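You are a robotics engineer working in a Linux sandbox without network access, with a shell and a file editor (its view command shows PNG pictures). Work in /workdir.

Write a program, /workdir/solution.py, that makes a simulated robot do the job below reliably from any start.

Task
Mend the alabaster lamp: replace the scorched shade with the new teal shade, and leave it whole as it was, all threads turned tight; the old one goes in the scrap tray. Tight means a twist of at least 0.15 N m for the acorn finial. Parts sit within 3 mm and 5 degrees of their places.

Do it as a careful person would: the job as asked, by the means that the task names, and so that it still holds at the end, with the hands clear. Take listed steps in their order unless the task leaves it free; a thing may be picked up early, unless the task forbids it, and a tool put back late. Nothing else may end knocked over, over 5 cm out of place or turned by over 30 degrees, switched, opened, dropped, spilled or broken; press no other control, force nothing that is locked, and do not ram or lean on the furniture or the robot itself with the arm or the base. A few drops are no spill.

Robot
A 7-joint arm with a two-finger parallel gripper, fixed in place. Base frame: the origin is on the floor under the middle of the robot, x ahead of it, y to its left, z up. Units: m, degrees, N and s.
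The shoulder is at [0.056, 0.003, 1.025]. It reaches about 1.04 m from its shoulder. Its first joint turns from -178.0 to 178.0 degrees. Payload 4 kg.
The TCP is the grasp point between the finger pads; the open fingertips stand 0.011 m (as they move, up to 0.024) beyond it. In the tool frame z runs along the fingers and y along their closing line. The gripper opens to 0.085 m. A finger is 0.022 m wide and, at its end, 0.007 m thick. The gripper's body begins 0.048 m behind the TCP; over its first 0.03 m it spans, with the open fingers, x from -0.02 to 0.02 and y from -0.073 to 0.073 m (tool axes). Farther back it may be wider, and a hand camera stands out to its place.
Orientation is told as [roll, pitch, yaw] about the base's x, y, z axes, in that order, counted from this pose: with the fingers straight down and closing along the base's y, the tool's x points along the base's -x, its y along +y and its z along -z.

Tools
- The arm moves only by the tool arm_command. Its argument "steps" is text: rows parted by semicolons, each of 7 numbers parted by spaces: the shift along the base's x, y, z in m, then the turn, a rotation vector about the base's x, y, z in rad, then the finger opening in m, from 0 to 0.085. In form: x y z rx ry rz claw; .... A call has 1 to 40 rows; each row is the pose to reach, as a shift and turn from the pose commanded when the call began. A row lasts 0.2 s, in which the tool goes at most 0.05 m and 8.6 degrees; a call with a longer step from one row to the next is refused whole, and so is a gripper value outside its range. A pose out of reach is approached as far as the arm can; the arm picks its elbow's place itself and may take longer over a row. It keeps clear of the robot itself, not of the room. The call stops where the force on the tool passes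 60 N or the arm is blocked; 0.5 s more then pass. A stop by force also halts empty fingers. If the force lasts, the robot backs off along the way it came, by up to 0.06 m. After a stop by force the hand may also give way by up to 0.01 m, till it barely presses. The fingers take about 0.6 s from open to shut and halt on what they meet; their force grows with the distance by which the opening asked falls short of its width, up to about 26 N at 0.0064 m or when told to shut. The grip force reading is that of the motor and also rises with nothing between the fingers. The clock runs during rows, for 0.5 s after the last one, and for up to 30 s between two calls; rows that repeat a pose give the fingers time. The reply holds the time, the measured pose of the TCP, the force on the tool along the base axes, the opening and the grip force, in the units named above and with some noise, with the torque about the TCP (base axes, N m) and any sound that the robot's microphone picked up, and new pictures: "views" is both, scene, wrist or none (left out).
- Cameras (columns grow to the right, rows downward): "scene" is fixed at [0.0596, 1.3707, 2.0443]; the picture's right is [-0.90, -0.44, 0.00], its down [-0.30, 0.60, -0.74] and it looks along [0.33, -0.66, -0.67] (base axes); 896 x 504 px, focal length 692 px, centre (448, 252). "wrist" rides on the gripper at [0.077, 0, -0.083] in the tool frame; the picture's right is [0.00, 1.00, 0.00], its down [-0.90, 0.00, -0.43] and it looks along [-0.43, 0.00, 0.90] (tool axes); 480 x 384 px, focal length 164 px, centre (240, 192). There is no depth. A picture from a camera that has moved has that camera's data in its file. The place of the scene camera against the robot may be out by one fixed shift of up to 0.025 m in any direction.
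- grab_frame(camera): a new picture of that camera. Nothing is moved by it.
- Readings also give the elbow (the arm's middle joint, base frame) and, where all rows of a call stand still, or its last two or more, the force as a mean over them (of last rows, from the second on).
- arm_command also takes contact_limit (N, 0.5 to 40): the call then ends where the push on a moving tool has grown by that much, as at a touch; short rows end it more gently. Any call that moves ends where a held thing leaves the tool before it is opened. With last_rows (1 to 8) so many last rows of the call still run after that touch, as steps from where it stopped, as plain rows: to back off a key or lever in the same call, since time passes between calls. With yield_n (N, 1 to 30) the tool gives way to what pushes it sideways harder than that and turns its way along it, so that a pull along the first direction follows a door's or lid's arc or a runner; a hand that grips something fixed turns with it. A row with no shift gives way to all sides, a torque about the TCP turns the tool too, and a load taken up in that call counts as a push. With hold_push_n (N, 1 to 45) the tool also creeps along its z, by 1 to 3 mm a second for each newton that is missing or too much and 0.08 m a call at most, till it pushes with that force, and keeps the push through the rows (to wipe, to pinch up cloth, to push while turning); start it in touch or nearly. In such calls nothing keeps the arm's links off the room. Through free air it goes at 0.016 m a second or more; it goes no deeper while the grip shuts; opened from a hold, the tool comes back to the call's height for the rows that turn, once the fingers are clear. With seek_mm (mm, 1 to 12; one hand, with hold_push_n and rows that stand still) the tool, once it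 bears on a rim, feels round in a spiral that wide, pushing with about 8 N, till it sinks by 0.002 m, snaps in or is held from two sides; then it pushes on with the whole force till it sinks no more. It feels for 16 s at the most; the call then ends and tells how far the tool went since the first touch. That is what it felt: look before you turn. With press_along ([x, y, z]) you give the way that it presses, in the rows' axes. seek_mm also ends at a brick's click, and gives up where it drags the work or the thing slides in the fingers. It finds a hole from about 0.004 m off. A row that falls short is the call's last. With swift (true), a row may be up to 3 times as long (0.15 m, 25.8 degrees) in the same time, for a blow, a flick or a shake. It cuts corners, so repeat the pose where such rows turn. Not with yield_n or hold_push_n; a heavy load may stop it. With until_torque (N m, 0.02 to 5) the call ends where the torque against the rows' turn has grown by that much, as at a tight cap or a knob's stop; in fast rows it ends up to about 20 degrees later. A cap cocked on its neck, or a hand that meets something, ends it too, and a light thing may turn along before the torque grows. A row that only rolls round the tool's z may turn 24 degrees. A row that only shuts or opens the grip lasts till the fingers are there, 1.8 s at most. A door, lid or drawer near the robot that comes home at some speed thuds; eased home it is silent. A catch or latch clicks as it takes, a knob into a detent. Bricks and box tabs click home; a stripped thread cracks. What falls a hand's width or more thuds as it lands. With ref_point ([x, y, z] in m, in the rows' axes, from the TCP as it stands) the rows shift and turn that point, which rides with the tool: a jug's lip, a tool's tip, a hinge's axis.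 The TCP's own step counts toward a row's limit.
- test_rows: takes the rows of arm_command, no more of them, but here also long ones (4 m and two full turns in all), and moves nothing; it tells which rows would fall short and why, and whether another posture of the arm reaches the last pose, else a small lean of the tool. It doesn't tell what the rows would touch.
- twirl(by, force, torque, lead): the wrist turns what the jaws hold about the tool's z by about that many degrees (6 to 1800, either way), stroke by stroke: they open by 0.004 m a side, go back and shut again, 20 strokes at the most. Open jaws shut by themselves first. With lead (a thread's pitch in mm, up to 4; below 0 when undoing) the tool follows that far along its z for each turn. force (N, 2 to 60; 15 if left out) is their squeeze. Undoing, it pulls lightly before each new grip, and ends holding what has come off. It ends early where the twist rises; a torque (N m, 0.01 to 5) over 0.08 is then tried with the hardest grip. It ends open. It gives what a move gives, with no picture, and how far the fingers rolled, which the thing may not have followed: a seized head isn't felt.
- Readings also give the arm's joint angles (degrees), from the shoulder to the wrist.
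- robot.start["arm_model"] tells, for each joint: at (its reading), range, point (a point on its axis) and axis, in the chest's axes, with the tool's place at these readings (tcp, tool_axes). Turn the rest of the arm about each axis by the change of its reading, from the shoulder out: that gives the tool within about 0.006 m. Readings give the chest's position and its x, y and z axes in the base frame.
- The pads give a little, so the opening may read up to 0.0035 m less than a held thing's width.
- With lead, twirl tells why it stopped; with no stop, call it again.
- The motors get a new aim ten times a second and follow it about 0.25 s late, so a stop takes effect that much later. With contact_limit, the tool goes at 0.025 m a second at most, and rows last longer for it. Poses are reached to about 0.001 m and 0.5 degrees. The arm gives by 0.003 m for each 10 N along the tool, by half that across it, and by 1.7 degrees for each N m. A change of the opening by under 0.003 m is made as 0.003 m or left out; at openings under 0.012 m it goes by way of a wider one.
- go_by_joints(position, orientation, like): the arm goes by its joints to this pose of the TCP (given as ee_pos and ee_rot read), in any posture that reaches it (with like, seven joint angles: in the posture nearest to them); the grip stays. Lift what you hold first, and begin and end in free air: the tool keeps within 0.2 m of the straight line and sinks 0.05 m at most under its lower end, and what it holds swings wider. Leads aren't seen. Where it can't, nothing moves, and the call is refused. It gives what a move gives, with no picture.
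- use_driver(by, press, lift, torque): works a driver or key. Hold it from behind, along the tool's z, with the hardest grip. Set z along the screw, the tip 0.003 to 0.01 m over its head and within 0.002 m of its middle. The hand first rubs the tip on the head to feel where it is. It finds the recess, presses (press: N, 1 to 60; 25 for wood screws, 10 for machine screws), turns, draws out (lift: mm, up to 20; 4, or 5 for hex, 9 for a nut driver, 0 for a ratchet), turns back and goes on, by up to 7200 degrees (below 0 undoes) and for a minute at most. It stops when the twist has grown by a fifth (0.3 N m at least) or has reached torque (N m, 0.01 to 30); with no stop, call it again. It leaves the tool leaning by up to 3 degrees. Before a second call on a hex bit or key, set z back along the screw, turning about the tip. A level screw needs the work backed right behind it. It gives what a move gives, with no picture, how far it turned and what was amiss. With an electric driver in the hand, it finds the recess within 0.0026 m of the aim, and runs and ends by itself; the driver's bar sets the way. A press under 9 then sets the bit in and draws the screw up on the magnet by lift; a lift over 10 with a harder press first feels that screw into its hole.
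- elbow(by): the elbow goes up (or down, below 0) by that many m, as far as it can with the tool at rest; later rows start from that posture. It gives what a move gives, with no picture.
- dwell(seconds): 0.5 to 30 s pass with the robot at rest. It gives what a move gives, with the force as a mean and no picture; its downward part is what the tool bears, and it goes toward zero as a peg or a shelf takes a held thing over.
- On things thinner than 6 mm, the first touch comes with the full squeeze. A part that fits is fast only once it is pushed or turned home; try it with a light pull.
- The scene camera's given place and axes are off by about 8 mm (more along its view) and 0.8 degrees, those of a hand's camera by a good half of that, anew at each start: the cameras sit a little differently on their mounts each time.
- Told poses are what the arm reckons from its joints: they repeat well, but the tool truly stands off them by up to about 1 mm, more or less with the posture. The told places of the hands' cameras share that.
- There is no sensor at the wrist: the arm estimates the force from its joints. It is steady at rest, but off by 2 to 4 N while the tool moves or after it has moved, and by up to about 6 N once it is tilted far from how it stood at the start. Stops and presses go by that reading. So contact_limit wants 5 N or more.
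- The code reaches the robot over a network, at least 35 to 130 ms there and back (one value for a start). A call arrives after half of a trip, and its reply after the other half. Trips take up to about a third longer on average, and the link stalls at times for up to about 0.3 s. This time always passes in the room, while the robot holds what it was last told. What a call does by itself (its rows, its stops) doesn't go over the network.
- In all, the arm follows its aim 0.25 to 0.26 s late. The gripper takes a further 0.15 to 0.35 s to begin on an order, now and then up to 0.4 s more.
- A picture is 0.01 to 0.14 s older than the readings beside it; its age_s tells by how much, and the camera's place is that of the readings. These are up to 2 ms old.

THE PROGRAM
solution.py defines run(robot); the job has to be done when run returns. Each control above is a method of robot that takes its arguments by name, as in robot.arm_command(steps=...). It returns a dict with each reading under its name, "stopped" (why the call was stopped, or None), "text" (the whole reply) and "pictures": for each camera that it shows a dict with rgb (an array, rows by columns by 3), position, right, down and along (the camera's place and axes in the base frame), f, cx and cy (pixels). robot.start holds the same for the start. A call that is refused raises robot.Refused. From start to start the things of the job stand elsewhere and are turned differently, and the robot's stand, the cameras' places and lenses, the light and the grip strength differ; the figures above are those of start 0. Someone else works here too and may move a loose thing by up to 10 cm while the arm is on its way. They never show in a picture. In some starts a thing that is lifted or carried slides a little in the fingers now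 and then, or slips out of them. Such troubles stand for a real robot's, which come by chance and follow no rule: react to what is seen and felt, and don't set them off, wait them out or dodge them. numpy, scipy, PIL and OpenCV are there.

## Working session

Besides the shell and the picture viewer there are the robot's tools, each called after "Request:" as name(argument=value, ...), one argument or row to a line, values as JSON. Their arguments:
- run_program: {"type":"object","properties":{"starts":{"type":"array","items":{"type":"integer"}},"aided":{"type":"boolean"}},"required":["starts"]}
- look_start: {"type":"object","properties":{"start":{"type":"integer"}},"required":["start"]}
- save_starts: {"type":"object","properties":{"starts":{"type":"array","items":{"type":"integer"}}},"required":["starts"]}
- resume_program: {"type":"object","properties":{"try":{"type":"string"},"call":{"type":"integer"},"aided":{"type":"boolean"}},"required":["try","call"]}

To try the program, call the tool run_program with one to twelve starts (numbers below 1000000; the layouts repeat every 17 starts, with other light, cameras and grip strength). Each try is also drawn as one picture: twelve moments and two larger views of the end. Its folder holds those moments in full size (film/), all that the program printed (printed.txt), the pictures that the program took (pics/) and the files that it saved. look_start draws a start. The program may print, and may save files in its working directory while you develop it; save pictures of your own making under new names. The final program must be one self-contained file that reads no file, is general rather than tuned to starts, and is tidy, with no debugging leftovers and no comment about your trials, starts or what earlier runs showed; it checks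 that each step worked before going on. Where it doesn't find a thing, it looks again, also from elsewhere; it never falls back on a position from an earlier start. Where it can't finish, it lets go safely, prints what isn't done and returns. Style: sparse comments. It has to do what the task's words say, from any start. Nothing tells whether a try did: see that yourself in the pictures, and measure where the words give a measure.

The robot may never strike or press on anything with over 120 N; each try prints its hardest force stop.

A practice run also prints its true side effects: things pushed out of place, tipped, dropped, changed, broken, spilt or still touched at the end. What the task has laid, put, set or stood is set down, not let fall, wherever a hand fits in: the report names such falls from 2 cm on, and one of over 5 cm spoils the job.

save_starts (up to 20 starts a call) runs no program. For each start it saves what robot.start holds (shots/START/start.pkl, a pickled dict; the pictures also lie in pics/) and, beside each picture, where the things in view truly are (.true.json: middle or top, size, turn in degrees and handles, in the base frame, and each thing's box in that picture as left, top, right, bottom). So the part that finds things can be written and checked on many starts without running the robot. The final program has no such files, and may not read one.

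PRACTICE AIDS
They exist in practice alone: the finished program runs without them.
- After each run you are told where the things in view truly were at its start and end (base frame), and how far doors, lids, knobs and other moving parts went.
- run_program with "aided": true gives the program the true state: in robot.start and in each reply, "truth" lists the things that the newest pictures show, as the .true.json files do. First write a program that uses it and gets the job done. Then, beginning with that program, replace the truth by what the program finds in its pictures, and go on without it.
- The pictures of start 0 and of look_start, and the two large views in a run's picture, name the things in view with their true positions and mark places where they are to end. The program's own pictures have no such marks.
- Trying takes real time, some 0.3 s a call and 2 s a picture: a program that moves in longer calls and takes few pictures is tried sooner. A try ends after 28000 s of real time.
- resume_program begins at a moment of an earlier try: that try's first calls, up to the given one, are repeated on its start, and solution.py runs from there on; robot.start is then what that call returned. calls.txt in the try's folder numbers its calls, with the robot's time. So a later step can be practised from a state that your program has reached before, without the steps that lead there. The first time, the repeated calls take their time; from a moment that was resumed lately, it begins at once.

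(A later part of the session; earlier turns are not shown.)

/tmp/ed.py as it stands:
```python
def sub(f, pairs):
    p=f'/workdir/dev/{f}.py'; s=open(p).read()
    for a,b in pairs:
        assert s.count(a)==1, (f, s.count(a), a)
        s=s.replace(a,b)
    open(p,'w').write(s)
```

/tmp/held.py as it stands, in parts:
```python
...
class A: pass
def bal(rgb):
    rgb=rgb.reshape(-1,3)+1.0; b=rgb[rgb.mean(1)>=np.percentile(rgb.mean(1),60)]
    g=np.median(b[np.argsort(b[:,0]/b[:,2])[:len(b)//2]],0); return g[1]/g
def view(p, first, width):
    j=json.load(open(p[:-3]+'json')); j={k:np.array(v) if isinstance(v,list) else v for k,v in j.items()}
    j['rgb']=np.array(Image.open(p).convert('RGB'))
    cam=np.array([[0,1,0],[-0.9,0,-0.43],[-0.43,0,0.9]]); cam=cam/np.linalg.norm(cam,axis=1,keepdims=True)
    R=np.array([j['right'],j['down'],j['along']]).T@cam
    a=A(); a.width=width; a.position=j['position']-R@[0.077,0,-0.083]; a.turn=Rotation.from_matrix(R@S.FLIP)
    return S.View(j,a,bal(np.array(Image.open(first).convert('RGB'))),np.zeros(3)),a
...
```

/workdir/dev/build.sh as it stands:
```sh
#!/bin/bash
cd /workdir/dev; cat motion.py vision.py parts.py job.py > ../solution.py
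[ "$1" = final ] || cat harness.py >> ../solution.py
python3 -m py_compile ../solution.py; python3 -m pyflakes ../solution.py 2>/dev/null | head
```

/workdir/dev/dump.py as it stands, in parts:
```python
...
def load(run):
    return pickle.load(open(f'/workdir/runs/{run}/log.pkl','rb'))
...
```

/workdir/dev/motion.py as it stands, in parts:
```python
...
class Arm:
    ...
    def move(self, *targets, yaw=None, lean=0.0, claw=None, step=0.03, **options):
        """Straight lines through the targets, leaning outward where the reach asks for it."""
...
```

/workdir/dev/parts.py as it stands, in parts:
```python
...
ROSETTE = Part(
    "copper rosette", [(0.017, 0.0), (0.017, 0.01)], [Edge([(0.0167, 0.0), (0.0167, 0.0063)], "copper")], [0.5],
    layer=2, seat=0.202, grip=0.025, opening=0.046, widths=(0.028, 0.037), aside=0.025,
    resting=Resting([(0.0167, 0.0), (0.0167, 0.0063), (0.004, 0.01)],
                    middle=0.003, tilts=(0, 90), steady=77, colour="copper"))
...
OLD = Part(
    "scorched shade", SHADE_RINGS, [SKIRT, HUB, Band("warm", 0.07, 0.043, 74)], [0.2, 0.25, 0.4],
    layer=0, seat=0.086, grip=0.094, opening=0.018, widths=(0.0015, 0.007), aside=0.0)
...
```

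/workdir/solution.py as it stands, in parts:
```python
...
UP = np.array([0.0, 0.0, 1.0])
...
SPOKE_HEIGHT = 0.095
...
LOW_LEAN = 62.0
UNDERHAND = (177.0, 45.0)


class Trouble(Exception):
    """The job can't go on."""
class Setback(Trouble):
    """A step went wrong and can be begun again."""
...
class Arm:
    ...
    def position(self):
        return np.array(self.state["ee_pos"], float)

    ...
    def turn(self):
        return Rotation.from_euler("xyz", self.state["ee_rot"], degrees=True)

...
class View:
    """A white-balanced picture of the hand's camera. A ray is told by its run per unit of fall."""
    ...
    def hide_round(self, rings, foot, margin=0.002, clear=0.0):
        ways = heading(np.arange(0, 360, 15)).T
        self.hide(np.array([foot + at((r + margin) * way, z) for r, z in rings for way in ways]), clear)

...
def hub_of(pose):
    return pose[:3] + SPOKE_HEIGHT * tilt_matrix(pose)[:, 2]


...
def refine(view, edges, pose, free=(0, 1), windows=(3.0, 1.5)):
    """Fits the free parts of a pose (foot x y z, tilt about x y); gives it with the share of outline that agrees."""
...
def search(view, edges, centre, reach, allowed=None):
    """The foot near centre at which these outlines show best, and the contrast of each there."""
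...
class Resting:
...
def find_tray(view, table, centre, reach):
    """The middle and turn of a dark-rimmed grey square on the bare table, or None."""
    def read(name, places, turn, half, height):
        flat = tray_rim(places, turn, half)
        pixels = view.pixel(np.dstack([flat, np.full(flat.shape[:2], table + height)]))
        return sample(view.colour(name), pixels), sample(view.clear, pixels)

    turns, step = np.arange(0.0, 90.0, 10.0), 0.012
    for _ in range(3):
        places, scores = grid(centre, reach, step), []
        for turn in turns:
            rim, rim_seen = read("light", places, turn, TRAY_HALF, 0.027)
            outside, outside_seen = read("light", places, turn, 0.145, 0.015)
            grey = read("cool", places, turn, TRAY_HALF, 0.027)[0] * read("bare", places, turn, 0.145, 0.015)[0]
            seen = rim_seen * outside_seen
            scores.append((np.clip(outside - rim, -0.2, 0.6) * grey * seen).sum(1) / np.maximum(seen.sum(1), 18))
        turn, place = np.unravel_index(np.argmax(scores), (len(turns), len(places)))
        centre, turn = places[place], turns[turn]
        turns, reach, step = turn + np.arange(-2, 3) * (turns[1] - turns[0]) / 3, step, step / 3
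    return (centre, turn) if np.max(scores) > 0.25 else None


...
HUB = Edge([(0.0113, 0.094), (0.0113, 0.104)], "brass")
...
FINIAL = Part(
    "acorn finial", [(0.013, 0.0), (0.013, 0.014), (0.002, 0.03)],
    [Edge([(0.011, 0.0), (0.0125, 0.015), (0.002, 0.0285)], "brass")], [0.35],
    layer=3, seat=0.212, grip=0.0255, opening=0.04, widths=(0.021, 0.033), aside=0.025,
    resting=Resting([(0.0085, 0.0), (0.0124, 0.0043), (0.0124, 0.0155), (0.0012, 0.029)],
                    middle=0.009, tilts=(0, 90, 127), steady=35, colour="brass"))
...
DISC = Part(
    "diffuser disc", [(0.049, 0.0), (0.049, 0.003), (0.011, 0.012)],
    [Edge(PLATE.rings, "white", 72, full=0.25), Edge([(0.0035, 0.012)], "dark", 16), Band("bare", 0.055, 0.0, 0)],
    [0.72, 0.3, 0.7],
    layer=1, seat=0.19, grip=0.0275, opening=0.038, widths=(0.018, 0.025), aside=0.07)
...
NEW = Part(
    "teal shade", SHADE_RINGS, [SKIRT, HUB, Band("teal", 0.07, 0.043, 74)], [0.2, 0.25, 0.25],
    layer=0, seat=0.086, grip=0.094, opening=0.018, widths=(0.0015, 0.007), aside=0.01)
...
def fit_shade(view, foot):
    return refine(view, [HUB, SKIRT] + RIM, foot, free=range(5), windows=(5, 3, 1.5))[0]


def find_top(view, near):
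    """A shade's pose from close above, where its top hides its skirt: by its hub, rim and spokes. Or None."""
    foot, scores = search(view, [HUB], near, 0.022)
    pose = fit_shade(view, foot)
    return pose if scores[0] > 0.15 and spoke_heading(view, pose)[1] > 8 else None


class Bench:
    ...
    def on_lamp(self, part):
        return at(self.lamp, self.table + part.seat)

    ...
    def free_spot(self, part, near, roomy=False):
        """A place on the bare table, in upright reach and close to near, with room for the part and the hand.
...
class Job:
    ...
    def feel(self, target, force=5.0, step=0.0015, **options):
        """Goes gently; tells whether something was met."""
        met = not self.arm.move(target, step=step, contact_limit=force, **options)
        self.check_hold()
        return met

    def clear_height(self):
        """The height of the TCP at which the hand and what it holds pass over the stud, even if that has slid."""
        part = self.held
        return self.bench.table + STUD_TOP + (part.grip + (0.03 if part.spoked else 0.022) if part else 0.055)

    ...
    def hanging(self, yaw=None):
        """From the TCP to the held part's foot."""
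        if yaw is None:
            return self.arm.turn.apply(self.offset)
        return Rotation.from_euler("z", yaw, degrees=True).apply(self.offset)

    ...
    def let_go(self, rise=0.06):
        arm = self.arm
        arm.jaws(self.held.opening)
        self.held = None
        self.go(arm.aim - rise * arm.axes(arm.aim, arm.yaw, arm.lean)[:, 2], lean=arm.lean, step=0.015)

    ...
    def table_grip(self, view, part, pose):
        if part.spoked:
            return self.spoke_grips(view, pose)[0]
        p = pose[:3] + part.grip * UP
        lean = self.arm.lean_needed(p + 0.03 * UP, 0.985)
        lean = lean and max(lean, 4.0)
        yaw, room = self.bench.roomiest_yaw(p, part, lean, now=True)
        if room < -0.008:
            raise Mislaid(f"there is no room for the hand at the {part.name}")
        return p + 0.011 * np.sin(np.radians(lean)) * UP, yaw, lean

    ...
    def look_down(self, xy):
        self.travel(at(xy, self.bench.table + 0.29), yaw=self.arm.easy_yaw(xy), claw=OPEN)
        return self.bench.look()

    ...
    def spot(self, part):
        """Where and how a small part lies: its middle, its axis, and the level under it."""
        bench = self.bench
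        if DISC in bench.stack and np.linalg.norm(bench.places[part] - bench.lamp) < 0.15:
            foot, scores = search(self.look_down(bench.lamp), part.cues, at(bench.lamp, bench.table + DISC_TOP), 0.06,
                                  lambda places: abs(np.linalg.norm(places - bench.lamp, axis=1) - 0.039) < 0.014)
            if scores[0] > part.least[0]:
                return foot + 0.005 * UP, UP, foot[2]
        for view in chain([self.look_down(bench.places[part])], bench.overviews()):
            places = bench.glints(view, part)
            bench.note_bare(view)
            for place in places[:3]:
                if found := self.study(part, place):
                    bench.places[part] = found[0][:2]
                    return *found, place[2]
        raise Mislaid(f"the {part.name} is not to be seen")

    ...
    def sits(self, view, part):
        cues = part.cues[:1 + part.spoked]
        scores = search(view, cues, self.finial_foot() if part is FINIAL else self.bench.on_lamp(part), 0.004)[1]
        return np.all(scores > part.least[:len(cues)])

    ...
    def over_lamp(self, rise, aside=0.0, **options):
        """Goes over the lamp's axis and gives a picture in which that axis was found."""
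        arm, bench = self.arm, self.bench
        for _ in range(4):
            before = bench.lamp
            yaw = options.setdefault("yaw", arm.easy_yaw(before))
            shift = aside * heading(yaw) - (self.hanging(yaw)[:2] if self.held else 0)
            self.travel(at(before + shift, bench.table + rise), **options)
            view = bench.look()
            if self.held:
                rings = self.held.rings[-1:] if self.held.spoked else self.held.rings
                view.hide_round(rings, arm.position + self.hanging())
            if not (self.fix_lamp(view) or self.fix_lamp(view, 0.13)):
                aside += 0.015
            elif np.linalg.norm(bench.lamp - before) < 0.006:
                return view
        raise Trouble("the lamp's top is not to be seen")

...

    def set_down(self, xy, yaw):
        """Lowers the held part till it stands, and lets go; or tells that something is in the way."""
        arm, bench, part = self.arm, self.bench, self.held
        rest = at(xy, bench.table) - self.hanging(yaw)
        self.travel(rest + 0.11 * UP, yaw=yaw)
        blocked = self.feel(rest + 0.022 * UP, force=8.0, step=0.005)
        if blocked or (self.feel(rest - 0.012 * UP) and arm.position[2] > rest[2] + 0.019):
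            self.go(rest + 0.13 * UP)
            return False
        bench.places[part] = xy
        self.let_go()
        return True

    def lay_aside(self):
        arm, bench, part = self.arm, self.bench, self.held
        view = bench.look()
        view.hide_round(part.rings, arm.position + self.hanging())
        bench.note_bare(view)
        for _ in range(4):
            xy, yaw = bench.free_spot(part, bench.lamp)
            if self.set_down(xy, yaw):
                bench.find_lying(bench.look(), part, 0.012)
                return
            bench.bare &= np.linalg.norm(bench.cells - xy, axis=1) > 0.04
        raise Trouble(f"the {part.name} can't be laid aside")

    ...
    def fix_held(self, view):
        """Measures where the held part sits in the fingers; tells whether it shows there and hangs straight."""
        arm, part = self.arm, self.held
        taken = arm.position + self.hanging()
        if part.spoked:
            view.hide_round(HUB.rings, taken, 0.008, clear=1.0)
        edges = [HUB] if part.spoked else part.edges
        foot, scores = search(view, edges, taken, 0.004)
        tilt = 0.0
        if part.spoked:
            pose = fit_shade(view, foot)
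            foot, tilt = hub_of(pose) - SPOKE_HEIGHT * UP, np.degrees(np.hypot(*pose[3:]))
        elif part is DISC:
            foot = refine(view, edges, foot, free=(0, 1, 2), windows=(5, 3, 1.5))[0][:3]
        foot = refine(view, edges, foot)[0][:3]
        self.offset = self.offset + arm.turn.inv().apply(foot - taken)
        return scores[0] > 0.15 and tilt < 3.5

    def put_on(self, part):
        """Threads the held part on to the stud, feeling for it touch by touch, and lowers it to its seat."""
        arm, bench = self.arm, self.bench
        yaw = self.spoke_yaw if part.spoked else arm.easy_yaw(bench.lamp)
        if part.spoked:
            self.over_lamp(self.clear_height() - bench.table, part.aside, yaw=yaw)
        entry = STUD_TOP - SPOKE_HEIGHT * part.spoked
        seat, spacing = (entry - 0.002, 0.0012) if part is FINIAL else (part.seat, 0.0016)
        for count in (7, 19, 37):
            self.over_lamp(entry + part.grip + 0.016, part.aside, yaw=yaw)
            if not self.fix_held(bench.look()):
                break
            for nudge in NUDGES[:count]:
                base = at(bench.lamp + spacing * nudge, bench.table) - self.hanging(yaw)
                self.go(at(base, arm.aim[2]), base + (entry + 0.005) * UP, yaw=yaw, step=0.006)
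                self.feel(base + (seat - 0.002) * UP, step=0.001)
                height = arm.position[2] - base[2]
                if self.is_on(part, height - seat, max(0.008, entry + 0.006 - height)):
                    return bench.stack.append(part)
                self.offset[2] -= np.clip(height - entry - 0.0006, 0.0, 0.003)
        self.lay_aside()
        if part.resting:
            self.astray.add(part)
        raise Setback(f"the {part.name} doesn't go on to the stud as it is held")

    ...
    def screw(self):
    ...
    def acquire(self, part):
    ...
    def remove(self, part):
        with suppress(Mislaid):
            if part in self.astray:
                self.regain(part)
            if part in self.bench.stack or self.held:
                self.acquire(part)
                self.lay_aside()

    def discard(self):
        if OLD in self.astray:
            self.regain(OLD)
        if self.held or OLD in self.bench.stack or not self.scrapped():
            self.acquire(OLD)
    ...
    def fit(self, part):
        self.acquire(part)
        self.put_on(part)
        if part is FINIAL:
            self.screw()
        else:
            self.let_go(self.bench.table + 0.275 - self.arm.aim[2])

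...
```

```bash
cd /workdir/dev; cat > /tmp/e7.py <<'EOF'
exec(open('/tmp/ed.py').read())
sub('job',[
('free=range(5), windows=(5, 3, 1.5))[0]\n','free=range(5), windows=(5, 3, 1.5))\n'),
('''    pose = fit_shade(view, foot)
    return pose if scores[0] > 0.15''','''    pose, _ = fit_shade(view, foot)
    return pose if scores[0] > 0.15'''),
('''            view.hide_round(HUB.rings, taken, 0.008, clear=1.0)
        edges = [HUB] if part.spoked else part.edges
        foot, scores = search(view, edges, taken, 0.004)
        tilt = 0.0
        if part.spoked:
            pose = fit_shade(view, foot)
            foot, tilt = hub_of(pose) - SPOKE_HEIGHT * UP, np.degrees(np.hypot(*pose[3:]))
        elif part is DISC:
            foot = refine(view, edges, foot, free=(0, 1, 2), windows=(5, 3, 1.5))[0][:3]
        foot = refine(view, edges, foot)[0][:3]
        self.offset = self.offset + arm.turn.inv().apply(foot - taken)
        return scores[0] > 0.15 and tilt < 3.5
''','''            view.hide_round(HUB.rings, taken, 0.008, clear=1.0)
            feet = (search(view, [HUB], taken - slide * UP, 0.004)[0] for slide in (0.0, 0.007, 0.014, 0.021))
            pose, share = max((fit_shade(view, foot) for foot in feet), key=lambda fit: fit[1])
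            foot = hub_of(pose) - SPOKE_HEIGHT * UP
            straight = share > 0.3 and np.degrees(np.hypot(*pose[3:])) < 3.5
        else:
            foot, scores = search(view, part.edges, taken, 0.004)
            straight = scores[0] > 0.15
            if part is DISC:
                foot = refine(view, part.edges, foot, free=(0, 1, 2), windows=(5, 3, 1.5))[0][:3]
        foot = refine(view, [HUB] if part.spoked else part.edges, foot)[0][:3]
        self.offset = self.offset + arm.turn.inv().apply(foot - taken)
        return straight
'''),
('''        if part.spoked:
            self.over_lamp(self.clear_height() - bench.table, part.aside, yaw=yaw)
        entry''','''        high = self.clear_height() - bench.table
        straight = not part.spoked or self.fix_held(self.over_lamp(high, part.aside, yaw=yaw))
        entry'''),
('''        for count in (7, 19, 37):
            self.over_lamp(entry + part.grip + 0.016, part.aside, yaw=yaw)
''','''        for count in (7, 19, 37) if straight else ():
            self.over_lamp(entry + 0.016 - self.hanging(yaw)[2], part.aside, yaw=yaw)
'''),
('''    def set_down(self, xy, yaw):
        """Lowers the held part till it stands, and lets go; or tells that something is in the way."""
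''','''    def set_down(self, xy, yaw, slack):
        """Lowers the held part till it stands, and lets go; unless it touches more than slack too soon."""
'''),
('''        blocked = self.feel(rest + 0.022 * UP, force=8.0, step=0.005)
        if blocked or (self.feel(rest - 0.012 * UP) and arm.position[2] > rest[2] + 0.019):
''','''        blocked = self.feel(rest + (slack + 0.003) * UP, force=8.0, step=0.005)
        if blocked or (self.feel(rest - 0.012 * UP) and arm.position[2] > rest[2] + slack):
'''),
('''        for _ in range(4):
            xy, yaw = bench.free_spot(part, bench.lamp)
            if self.set_down(xy, yaw):''','''        for slack in SLACKS:
            xy, yaw = bench.free_spot(part, bench.lamp)
            if self.set_down(xy, yaw, slack):'''),
('''        for _ in range(3):
            xy = bench.tray[0]''','''        for slack in SLACKS:
            xy = bench.tray[0]'''),
('''            if self.set_down(xy, yaw):
                break''','''            if self.set_down(xy, yaw, slack):
                break'''),
('self.bench.on_lamp(part), 0.004)[1]','self.bench.on_lamp(part), 0.008)[1]'),
('''        self.acquire(part)
        self.put_on(part)
        if part is FINIAL:
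            self.screw()
        else:
            self.let_go(self.bench.table + 0.275 - self.arm.aim[2])
''','''        bench = self.bench
        self.acquire(part)
        self.put_on(part)
        if part is FINIAL:
            return self.screw()
        self.let_go(bench.table + 0.275 - self.arm.aim[2])
        if not self.sits(self.look_down(bench.lamp), part):
            bench.places[bench.stack.pop()] = bench.lamp
            self.astray.add(part)
            raise Setback(f"the {part.name} doesn't sit on the lamp")
'''),
])
sub('motion',[('''UNDERHAND = (177.0, 45.0)
''','''UNDERHAND = (177.0, 45.0)
# How much too soon a part may touch down, try by try: it may have slid in the fingers.
SLACKS = (0.019, 0.03, 0.04, 0.04)
''')])
EOF
python3 /tmp/e7.py; ./build.sh final; cp ../solution.py /tmp/cand.py; awk 'length>120' ../solution.py | wc -l; grep -n "fit_shade" ../solution.py
cat > /tmp/held2.py <<'EOF'
import sys; sys.path[:0]=['/tmp','/workdir/dev']
import held as H, cand as S, glob, pickle, numpy as np
from scipy.spatial.transform import Rotation
res=[]; sit={}
for f in sorted(glob.glob('/workdir/runs/03[5-7]*/log.pkl')+glob.glob('/workdir/runs/047*/log.pkl')):
    L=pickle.load(open(f,'rb')); b=H.bal(L[0][2]['pictures']['wrist']['rgb']); first=True
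    for tag,st,r in L:
        a=H.A(); a.width=st['grip_width']; a.position=np.array(st['ee_pos']); a.turn=Rotation.from_euler('xyz',st['ee_rot'],degrees=True)
        if tag=='fshad:put_on>over_lamp' and first:
            first=False
            v=S.View(r['pictures']['wrist'],a,b,r['mount']); j=S.Job.__new__(S.Job); j.arm=a; j.held=S.NEW; j.offset=r['offset'].copy()
            v.hide_round(S.NEW.rings[-1:], a.position+j.hanging())
            ok=j.fix_held(v); t=next(x for x in r['truth'] if 'teal' in x['name'] and 'centre' in x)
            e=(a.position+j.hanging()+[0,0,0.052]-t['centre'])*1000
            res.append(f"{'ok' if ok else 'NO'} t{t['tilt']} z{e[2]:.0f} r{np.hypot(*e[:2]):.0f}")
print('; '.join(res))
for n in (109,112,139,205):
    d='/workdir/runs/051_start5001/pics/'; v,a=H.view(d+f'{n:03d}_wrist.png',d+'006_wrist.png',0.003)
    j=S.Job.__new__(S.Job); j.arm=a; j.held=S.NEW; j.offset=np.array([-0.026,0,-0.094]); print(n,j.fix_held(v),(j.offset*1000).round(1))
EOF
python3 /tmp/held2.py
```

```text
0
592:def fit_shade(view, foot):
599:    pose, _ = fit_shade(view, foot)
1317:            pose, share = max((fit_shade(view, foot) for foot in feet), key=lambda fit: fit[1])
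ok t3 z-1 r3; ok t0 z-1 r1; ok t0 z-1 r1; ok t0 z-1 r1; ok t0 z-1 r1; NO t7 z-0 r4; ok t0 z0 r2; ok t0 z0 r0; ok t0 z-0 r1; ok t0 z0 r1; ok t0 z1 r1; ok t0 z-1 r3; ok t0 z-1 r0; ok t0 z1 r2; ok t0 z-1 r2; ok t0 z-0 r1; ok t0 z0 r1; ok t0 z-1 r1; ok t0 z-2 r1; ok t0 z-1 r1; ok t0 z-1 r1; ok t0 z-1 r4; ok t0 z-0 r2; ok t0 z-1 r2; ok t1 z0 r1; ok t0 z-0 r2; ok t0 z-0 r2
109 True [ -25.1    1.  -110.7]
112 True [ -25.3    1.  -110.8]
139 True [ -25.7   -0.2 -110.8]
205 True [ -25.4    1.1 -110.8]
```

```bash
cd /workdir/dev; cat > expP.py <<'EOF'


_so, _fh = Job.shut_on, Job.fix_held
_P = {}
def _plan(job):
    if not _P:
        k = int(round(job.bench.places[NEW][1] * 1000 / 3)) % 4
        _P.update([{OLD: 0.020, NEW: 0.017}, {'miss': 1, OLD: 0.016}, {OLD: 0.018, NEW: 0.021, ROSETTE: 0.004}, {NEW: 0.011, DISC: 0.006, FINIAL: 0.011}][k], k=k)
        print('mode', k)
def so(s, part, foot):
    _plan(s)
    if part in _P and (part is OLD or foot[2] < s.bench.table + 0.05):
        d = _P.pop(part); s.arm.move(s.arm.aim + d * UP, lean=s.arm.lean); foot = foot + d * UP
    return _so(s, part, foot)
def fh(s, view):
    r = _fh(s, view)
    if s.held is NEW and _P.get('miss'):
        _P['miss'] += 1
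        if _P['miss'] == 3:
            _P['miss'] = 0; s.offset[0] += 0.024
    return r
Job.shut_on, Job.fix_held = so, fh
EOF
cat motion.py vision.py parts.py job.py expP.py harness.py > ../solution.py; python3 -m py_compile ../solution.py
```

```text
(no output)
```

Request:
run_program(
  starts=[5001,5010,5003,5004,5006,5007,5011,5012],
  aided=true,
)

```text
start 5001: the program ran to its end; ended at 491 s after 151 calls; force stops 0; side effects: none; picture: runs/052_start5001/film.png
truly, at the start (base frame, m): new teal shade middle [0.623, 0.249, 0.792], turned -42.0 degrees; diffuser disc middle [0.62, 0.0, 0.936], turned -90.0 degrees; copper rosette middle [0.62, 0.0, 0.947], turned -90.0 degrees; acorn finial middle [0.62, 0.0, 0.967], turned -90.0 degrees; scorched shade middle [0.62, 0.001, 0.878], turned -90.0 degrees; scrap tray top [0.6, -0.32, 0.743], turned -90.0 degrees
truly, at the end (base frame, m): new teal shade middle [0.62, 0.0, 0.878], turned -88.0 degrees; diffuser disc middle [0.432, 0.13, 0.746], turned -131.0 degrees; copper rosette middle [0.73, 0.131, 0.745], turned -78.0 degrees; acorn finial middle [0.731, -0.12, 0.755], turned -105.0 degrees; scorched shade middle [0.597, -0.307, 0.796], turned -122.0 degrees; pygmy bulb middle [0.62, -0.001, 0.859], turned -89.0 degrees
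mode 3
Trying again: the diffuser disc left the fingers.
Trying again: the diffuser disc isn't standing where it was.
Trying again: the diffuser disc isn't standing where it was.
Trying again: the diffuser disc isn't where it was.
Trying again: the diffuser disc isn't where it was.
Trying again: the diffuser disc isn't where it was.
Trying again: the diffuser disc isn't where it was.
Stopped: the diffuser disc isn't where it was. Not done: fitting the diffuser disc, fitting the copper rosette, fitting the acorn finial, the last check.

start 5010: the program ran to its end; ended at 801 s after 213 calls; force stops 0; side effects: none; picture: runs/052_start5010/film.png
truly, at the start (base frame, m): new teal shade middle [0.549, 0.412, 0.792], turned -178.0 degrees; diffuser disc middle [0.57, 0.05, 0.936], turned -90.0 degrees; copper rosette middle [0.57, 0.05, 0.947], turned -90.0 degrees; acorn finial middle [0.57, 0.05, 0.967], turned -90.0 degrees; scorched shade middle [0.57, 0.051, 0.878], turned -90.0 degrees; scrap tray top [0.55, -0.27, 0.743], turned -90.0 degrees; pygmy bulb middle [0.57, 0.05, 0.859], turned -90.0 degrees; alabaster lamp base middle [0.57, 0.05, 0.85], turned -90.0 degrees
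truly, at the end (base frame, m): new teal shade middle [0.571, 0.052, 0.878], turned 147.0 degrees; diffuser disc middle [0.571, 0.052, 0.936], turned -89.0 degrees; copper rosette middle [0.571, 0.052, 0.947], turned -88.0 degrees; acorn finial middle [0.57, 0.052, 0.967], turned -61.0 degrees; scorched shade middle [0.552, -0.256, 0.796], turned -124.0 degrees; scrap tray top [0.55, -0.27, 0.743], turned -90.0 degrees; pygmy bulb middle [0.57, 0.052, 0.859], turned -94.0 degrees; alabaster lamp base middle [0.57, 0.052, 0.85], turned -94.0 degrees
mode 3
The lamp is mended.

start 5003: the program ran to its end; ended at 772 s after 196 calls; force stops 0; side effects: none; picture: runs/052_start5003/film.png
truly, at the start (base frame, m): new teal shade middle [0.627, 0.257, 0.792], turned -14.0 degrees; diffuser disc middle [0.57, 0.05, 0.936], turned -90.0 degrees; copper rosette middle [0.57, 0.05, 0.947], turned -90.0 degrees; acorn finial middle [0.57, 0.05, 0.967], turned -90.0 degrees; scorched shade middle [0.57, 0.051, 0.878], turned -90.0 degrees; scrap tray top [0.55, -0.27, 0.743], turned -90.0 degrees; pygmy bulb middle [0.57, 0.05, 0.859], turned -90.0 degrees; scrap tray middle [0.55, -0.27, 0.755], turned -90.0 degrees
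truly, at the end (base frame, m): new teal shade middle [0.568, 0.051, 0.878], turned -89.0 degrees; diffuser disc middle [0.568, 0.05, 0.936], turned -67.0 degrees; copper rosette middle [0.568, 0.05, 0.947], turned -83.0 degrees; acorn finial middle [0.569, 0.05, 0.967], turned -53.0 degrees; scorched shade middle [0.546, -0.268, 0.796], turned -127.0 degrees; pygmy bulb middle [0.569, 0.05, 0.859], turned -90.0 degrees; alabaster lamp base middle [0.569, 0.05, 0.85], turned -90.0 degrees
mode 0
The lamp is mended.

start 5004: the program ran to its end; ended at 793 s after 210 calls; force stops 0; side effects: none; picture: runs/052_start5004/film.png
truly, at the start (base frame, m): new teal shade middle [0.476, 0.346, 0.792], turned -162.0 degrees; diffuser disc middle [0.57, 0.05, 0.936], turned -90.0 degrees; copper rosette middle [0.57, 0.05, 0.947], turned -90.0 degrees; acorn finial middle [0.57, 0.05, 0.967], turned -90.0 degrees; scorched shade middle [0.57, 0.051, 0.878], turned -90.0 degrees; scrap tray top [0.55, -0.27, 0.743], turned -90.0 degrees; pygmy bulb middle [0.57, 0.05, 0.859], turned -90.0 degrees
truly, at the end (base frame, m): new teal shade middle [0.572, 0.049, 0.878], turned 151.0 degrees; diffuser disc middle [0.571, 0.05, 0.936], turned -86.0 degrees; copper rosette middle [0.571, 0.05, 0.947], turned -124.0 degrees; acorn finial middle [0.57, 0.05, 0.967], turned -56.0 degrees; scorched shade middle [0.55, -0.257, 0.796], turned -125.0 degrees; scrap tray top [0.55, -0.27, 0.743], turned -90.0 degrees; pygmy bulb middle [0.57, 0.05, 0.859], turned -89.0 degrees; alabaster lamp base middle [0.57, 0.05, 0.85], turned -89.0 degrees
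mode 3
The lamp is mended.

start 5006: the program ran to its end; ended at 929 s after 259 calls; force stops 0; side effects: none; picture: runs/052_start5006/film.png
truly, at the start (base frame, m): new teal shade middle [0.558, 0.483, 0.792], turned 37.0 degrees; diffuser disc middle [0.62, 0.15, 0.936], turned -90.0 degrees; copper rosette middle [0.62, 0.15, 0.947], turned -90.0 degrees; acorn finial middle [0.62, 0.15, 0.967], turned -90.0 degrees; scorched shade middle [0.62, 0.151, 0.878], turned -90.0 degrees; scrap tray top [0.6, -0.17, 0.743], turned -90.0 degrees
truly, at the end (base frame, m): new teal shade middle [0.621, 0.151, 0.878], turned -90.0 degrees; diffuser disc middle [0.622, 0.151, 0.936], turned -103.0 degrees; copper rosette middle [0.622, 0.15, 0.947], turned -99.0 degrees; acorn finial middle [0.621, 0.15, 0.967], turned -45.0 degrees; scorched shade middle [0.593, -0.165, 0.796], turned -126.0 degrees; scrap tray top [0.6, -0.17, 0.743], turned -90.0 degrees; pygmy bulb middle [0.621, 0.15, 0.859], turned -90.0 degrees; alabaster lamp base middle [0.621, 0.15, 0.85], turned -90.0 degrees
mode 1
Trying again: the teal shade doesn't go on to the stud as it is held.
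The lamp is mended.

start 5007: the program ran to its end; ended at 780 s after 201 calls; force stops 0; side effects: none; picture: runs/052_start5007/film.png
truly, at the start (base frame, m): new teal shade middle [0.531, 0.414, 0.792], turned -149.0 degrees; diffuser disc middle [0.52, 0.15, 0.936], turned -90.0 degrees; copper rosette middle [0.52, 0.15, 0.947], turned -90.0 degrees; acorn finial middle [0.52, 0.15, 0.967], turned -90.0 degrees; scorched shade middle [0.52, 0.151, 0.878], turned -90.0 degrees; scrap tray top [0.5, -0.17, 0.743], turned -90.0 degrees; scrap tray middle [0.5, -0.17, 0.755], turned -90.0 degrees; pygmy bulb middle [0.52, 0.15, 0.859], turned -90.0 degrees
truly, at the end (base frame, m): new teal shade middle [0.52, 0.149, 0.878], turned 151.0 degrees; diffuser disc middle [0.52, 0.15, 0.936], turned -90.0 degrees; copper rosette middle [0.52, 0.15, 0.947], turned -81.0 degrees; acorn finial middle [0.52, 0.15, 0.967], turned -62.0 degrees; scorched shade middle [0.501, -0.161, 0.796], turned -132.0 degrees; scrap tray top [0.5, -0.17, 0.743], turned -90.0 degrees; pygmy bulb middle [0.52, 0.15, 0.859], turned -90.0 degrees; alabaster lamp base middle [0.52, 0.15, 0.85], turned -90.0 degrees
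mode 2
The lamp is mended.

start 5011: the program ran to its end; ended at 827 s after 224 calls; force stops 0; side effects: none; picture: runs/052_start5011/film.png
truly, at the start (base frame, m): new teal shade middle [0.692, 0.408, 0.792], turned 82.0 degrees; diffuser disc middle [0.67, 0.15, 0.936], turned -90.0 degrees; copper rosette middle [0.67, 0.15, 0.947], turned -90.0 degrees; acorn finial middle [0.67, 0.15, 0.967], turned -90.0 degrees; scorched shade middle [0.67, 0.151, 0.878], turned -90.0 degrees; scrap tray top [0.65, -0.17, 0.743], turned -90.0 degrees; pygmy bulb middle [0.67, 0.15, 0.859], turned -90.0 degrees; alabaster lamp base middle [0.67, 0.15, 0.85], turned -90.0 degrees
truly, at the end (base frame, m): new teal shade middle [0.67, 0.15, 0.878], turned 26.0 degrees; diffuser disc middle [0.671, 0.15, 0.936], turned -155.0 degrees; copper rosette middle [0.671, 0.15, 0.947], turned -92.0 degrees; acorn finial middle [0.67, 0.15, 0.967], turned -56.0 degrees; scorched shade middle [0.653, -0.165, 0.796], turned -121.0 degrees; pygmy bulb middle [0.67, 0.15, 0.859], turned -94.0 degrees
mode 3
Trying again: the teal shade left the fingers.
Trying again: the diffuser disc isn't where it was.
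The lamp is mended.

start 5012: the program ran to its end; ended at 801 s after 210 calls; force stops 0; side effects: none; picture: runs/052_start5012/film.png
truly, at the start (base frame, m): new teal shade middle [0.574, 0.445, 0.792], turned 77.0 degrees; diffuser disc middle [0.57, 0.15, 0.936], turned -90.0 degrees; copper rosette middle [0.57, 0.15, 0.947], turned -90.0 degrees; acorn finial middle [0.57, 0.15, 0.967], turned -90.0 degrees; scorched shade middle [0.57, 0.151, 0.878], turned -90.0 degrees; scrap tray top [0.55, -0.17, 0.743], turned -90.0 degrees; pygmy bulb middle [0.57, 0.15, 0.859], turned -90.0 degrees; alabaster lamp base middle [0.57, 0.15, 0.85], turned -90.0 degrees
truly, at the end (base frame, m): new teal shade middle [0.569, 0.15, 0.878], turned 31.0 degrees; diffuser disc middle [0.57, 0.151, 0.936], turned -89.0 degrees; copper rosette middle [0.57, 0.151, 0.947], turned -85.0 degrees; acorn finial middle [0.57, 0.15, 0.967], turned -42.0 degrees; scorched shade middle [0.555, -0.169, 0.796], turned -127.0 degrees; pygmy bulb middle [0.57, 0.15, 0.859], turned -90.0 degrees; alabaster lamp base middle [0.57, 0.15, 0.85], turned -90.0 degrees
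mode 3
The lamp is mended.
```

```bash
cd /workdir; ls; ls dev; wc -l dev/*.py | tail -30; ls runs | tail -15; cat runs/052_start5001/printed.txt | tail -40
```

```text
__pycache__
dev
pics
runs
shots
solution.py
start0
aided.py
blib.py
build.sh
dump.py
expA.py
expB.py
expC.py
expD.py
expE.py
expF.py
expG.py
expH.py
expI.py
expJ.py
expK.py
expL.py
expM.py
expN.py
expO.py
expP.py
final_1.py
final_2.py
final_3.py
final_4.py
final_5.py
harness.py
hl.py
inject.py
job.py
job_v1.py
lib.py
mont.py
motion.py
mounts.pkl
mounts17.pkl
parts.py
plan.py
t1.py
t10.py
t11.py
t12.py
t13.py
t14.py
t15.py
t16.py
t17.py
t18.py
t19.py
t2.py
t20.py
t21.py
t22.py
t23.py
t24.py
t25.py
t26.py
t27.py
t28.py
t29.py
t3.py
t30.py
t31.py
t32.py
t33.py
t34.py
t35.py
t36.py
t37.py
t38.py
t39.py
t4.py
t40.py
t5.py
t6.py
t7.py
t8.py
t9.py
v2
v3
vision.py
vlib.py
    14 dev/t21.py
    20 dev/t22.py
    17 dev/t23.py
    10 dev/t24.py
    16 dev/t25.py
    10 dev/t26.py
    17 dev/t27.py
    13 dev/t28.py
    12 dev/t29.py
    36 dev/t3.py
    18 dev/t30.py
    13 dev/t31.py
     6 dev/t32.py
    15 dev/t33.py
     6 dev/t34.py
    11 dev/t35.py
    27 dev/t36.py
    10 dev/t37.py
    19 dev/t38.py
    24 dev/t39.py
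    19 dev/t4.py
    19 dev/t40.py
    38 dev/t5.py
    18 dev/t6.py
    27 dev/t7.py
    10 dev/t8.py
     7 dev/t9.py
   328 dev/vision.py
    28 dev/vlib.py
 10867 total
051_start5006
051_start5007
051_start5008
051_start5009
051_start5010
051_start5011
051_start5012
052_start5001
052_start5003
052_start5004
052_start5006
052_start5007
052_start5010
052_start5011
052_start5012
mode 3
Trying again: the diffuser disc left the fingers.
Trying again: the diffuser disc isn't standing where it was.
Trying again: the diffuser disc isn't standing where it was.
Trying again: the diffuser disc isn't where it was.
Trying again: the diffuser disc isn't where it was.
Trying again: the diffuser disc isn't where it was.
Trying again: the diffuser disc isn't where it was.
Stopped: the diffuser disc isn't where it was. Not done: fitting the diffuser disc, fitting the copper rosette, fitting the acorn finial, the last check.
```

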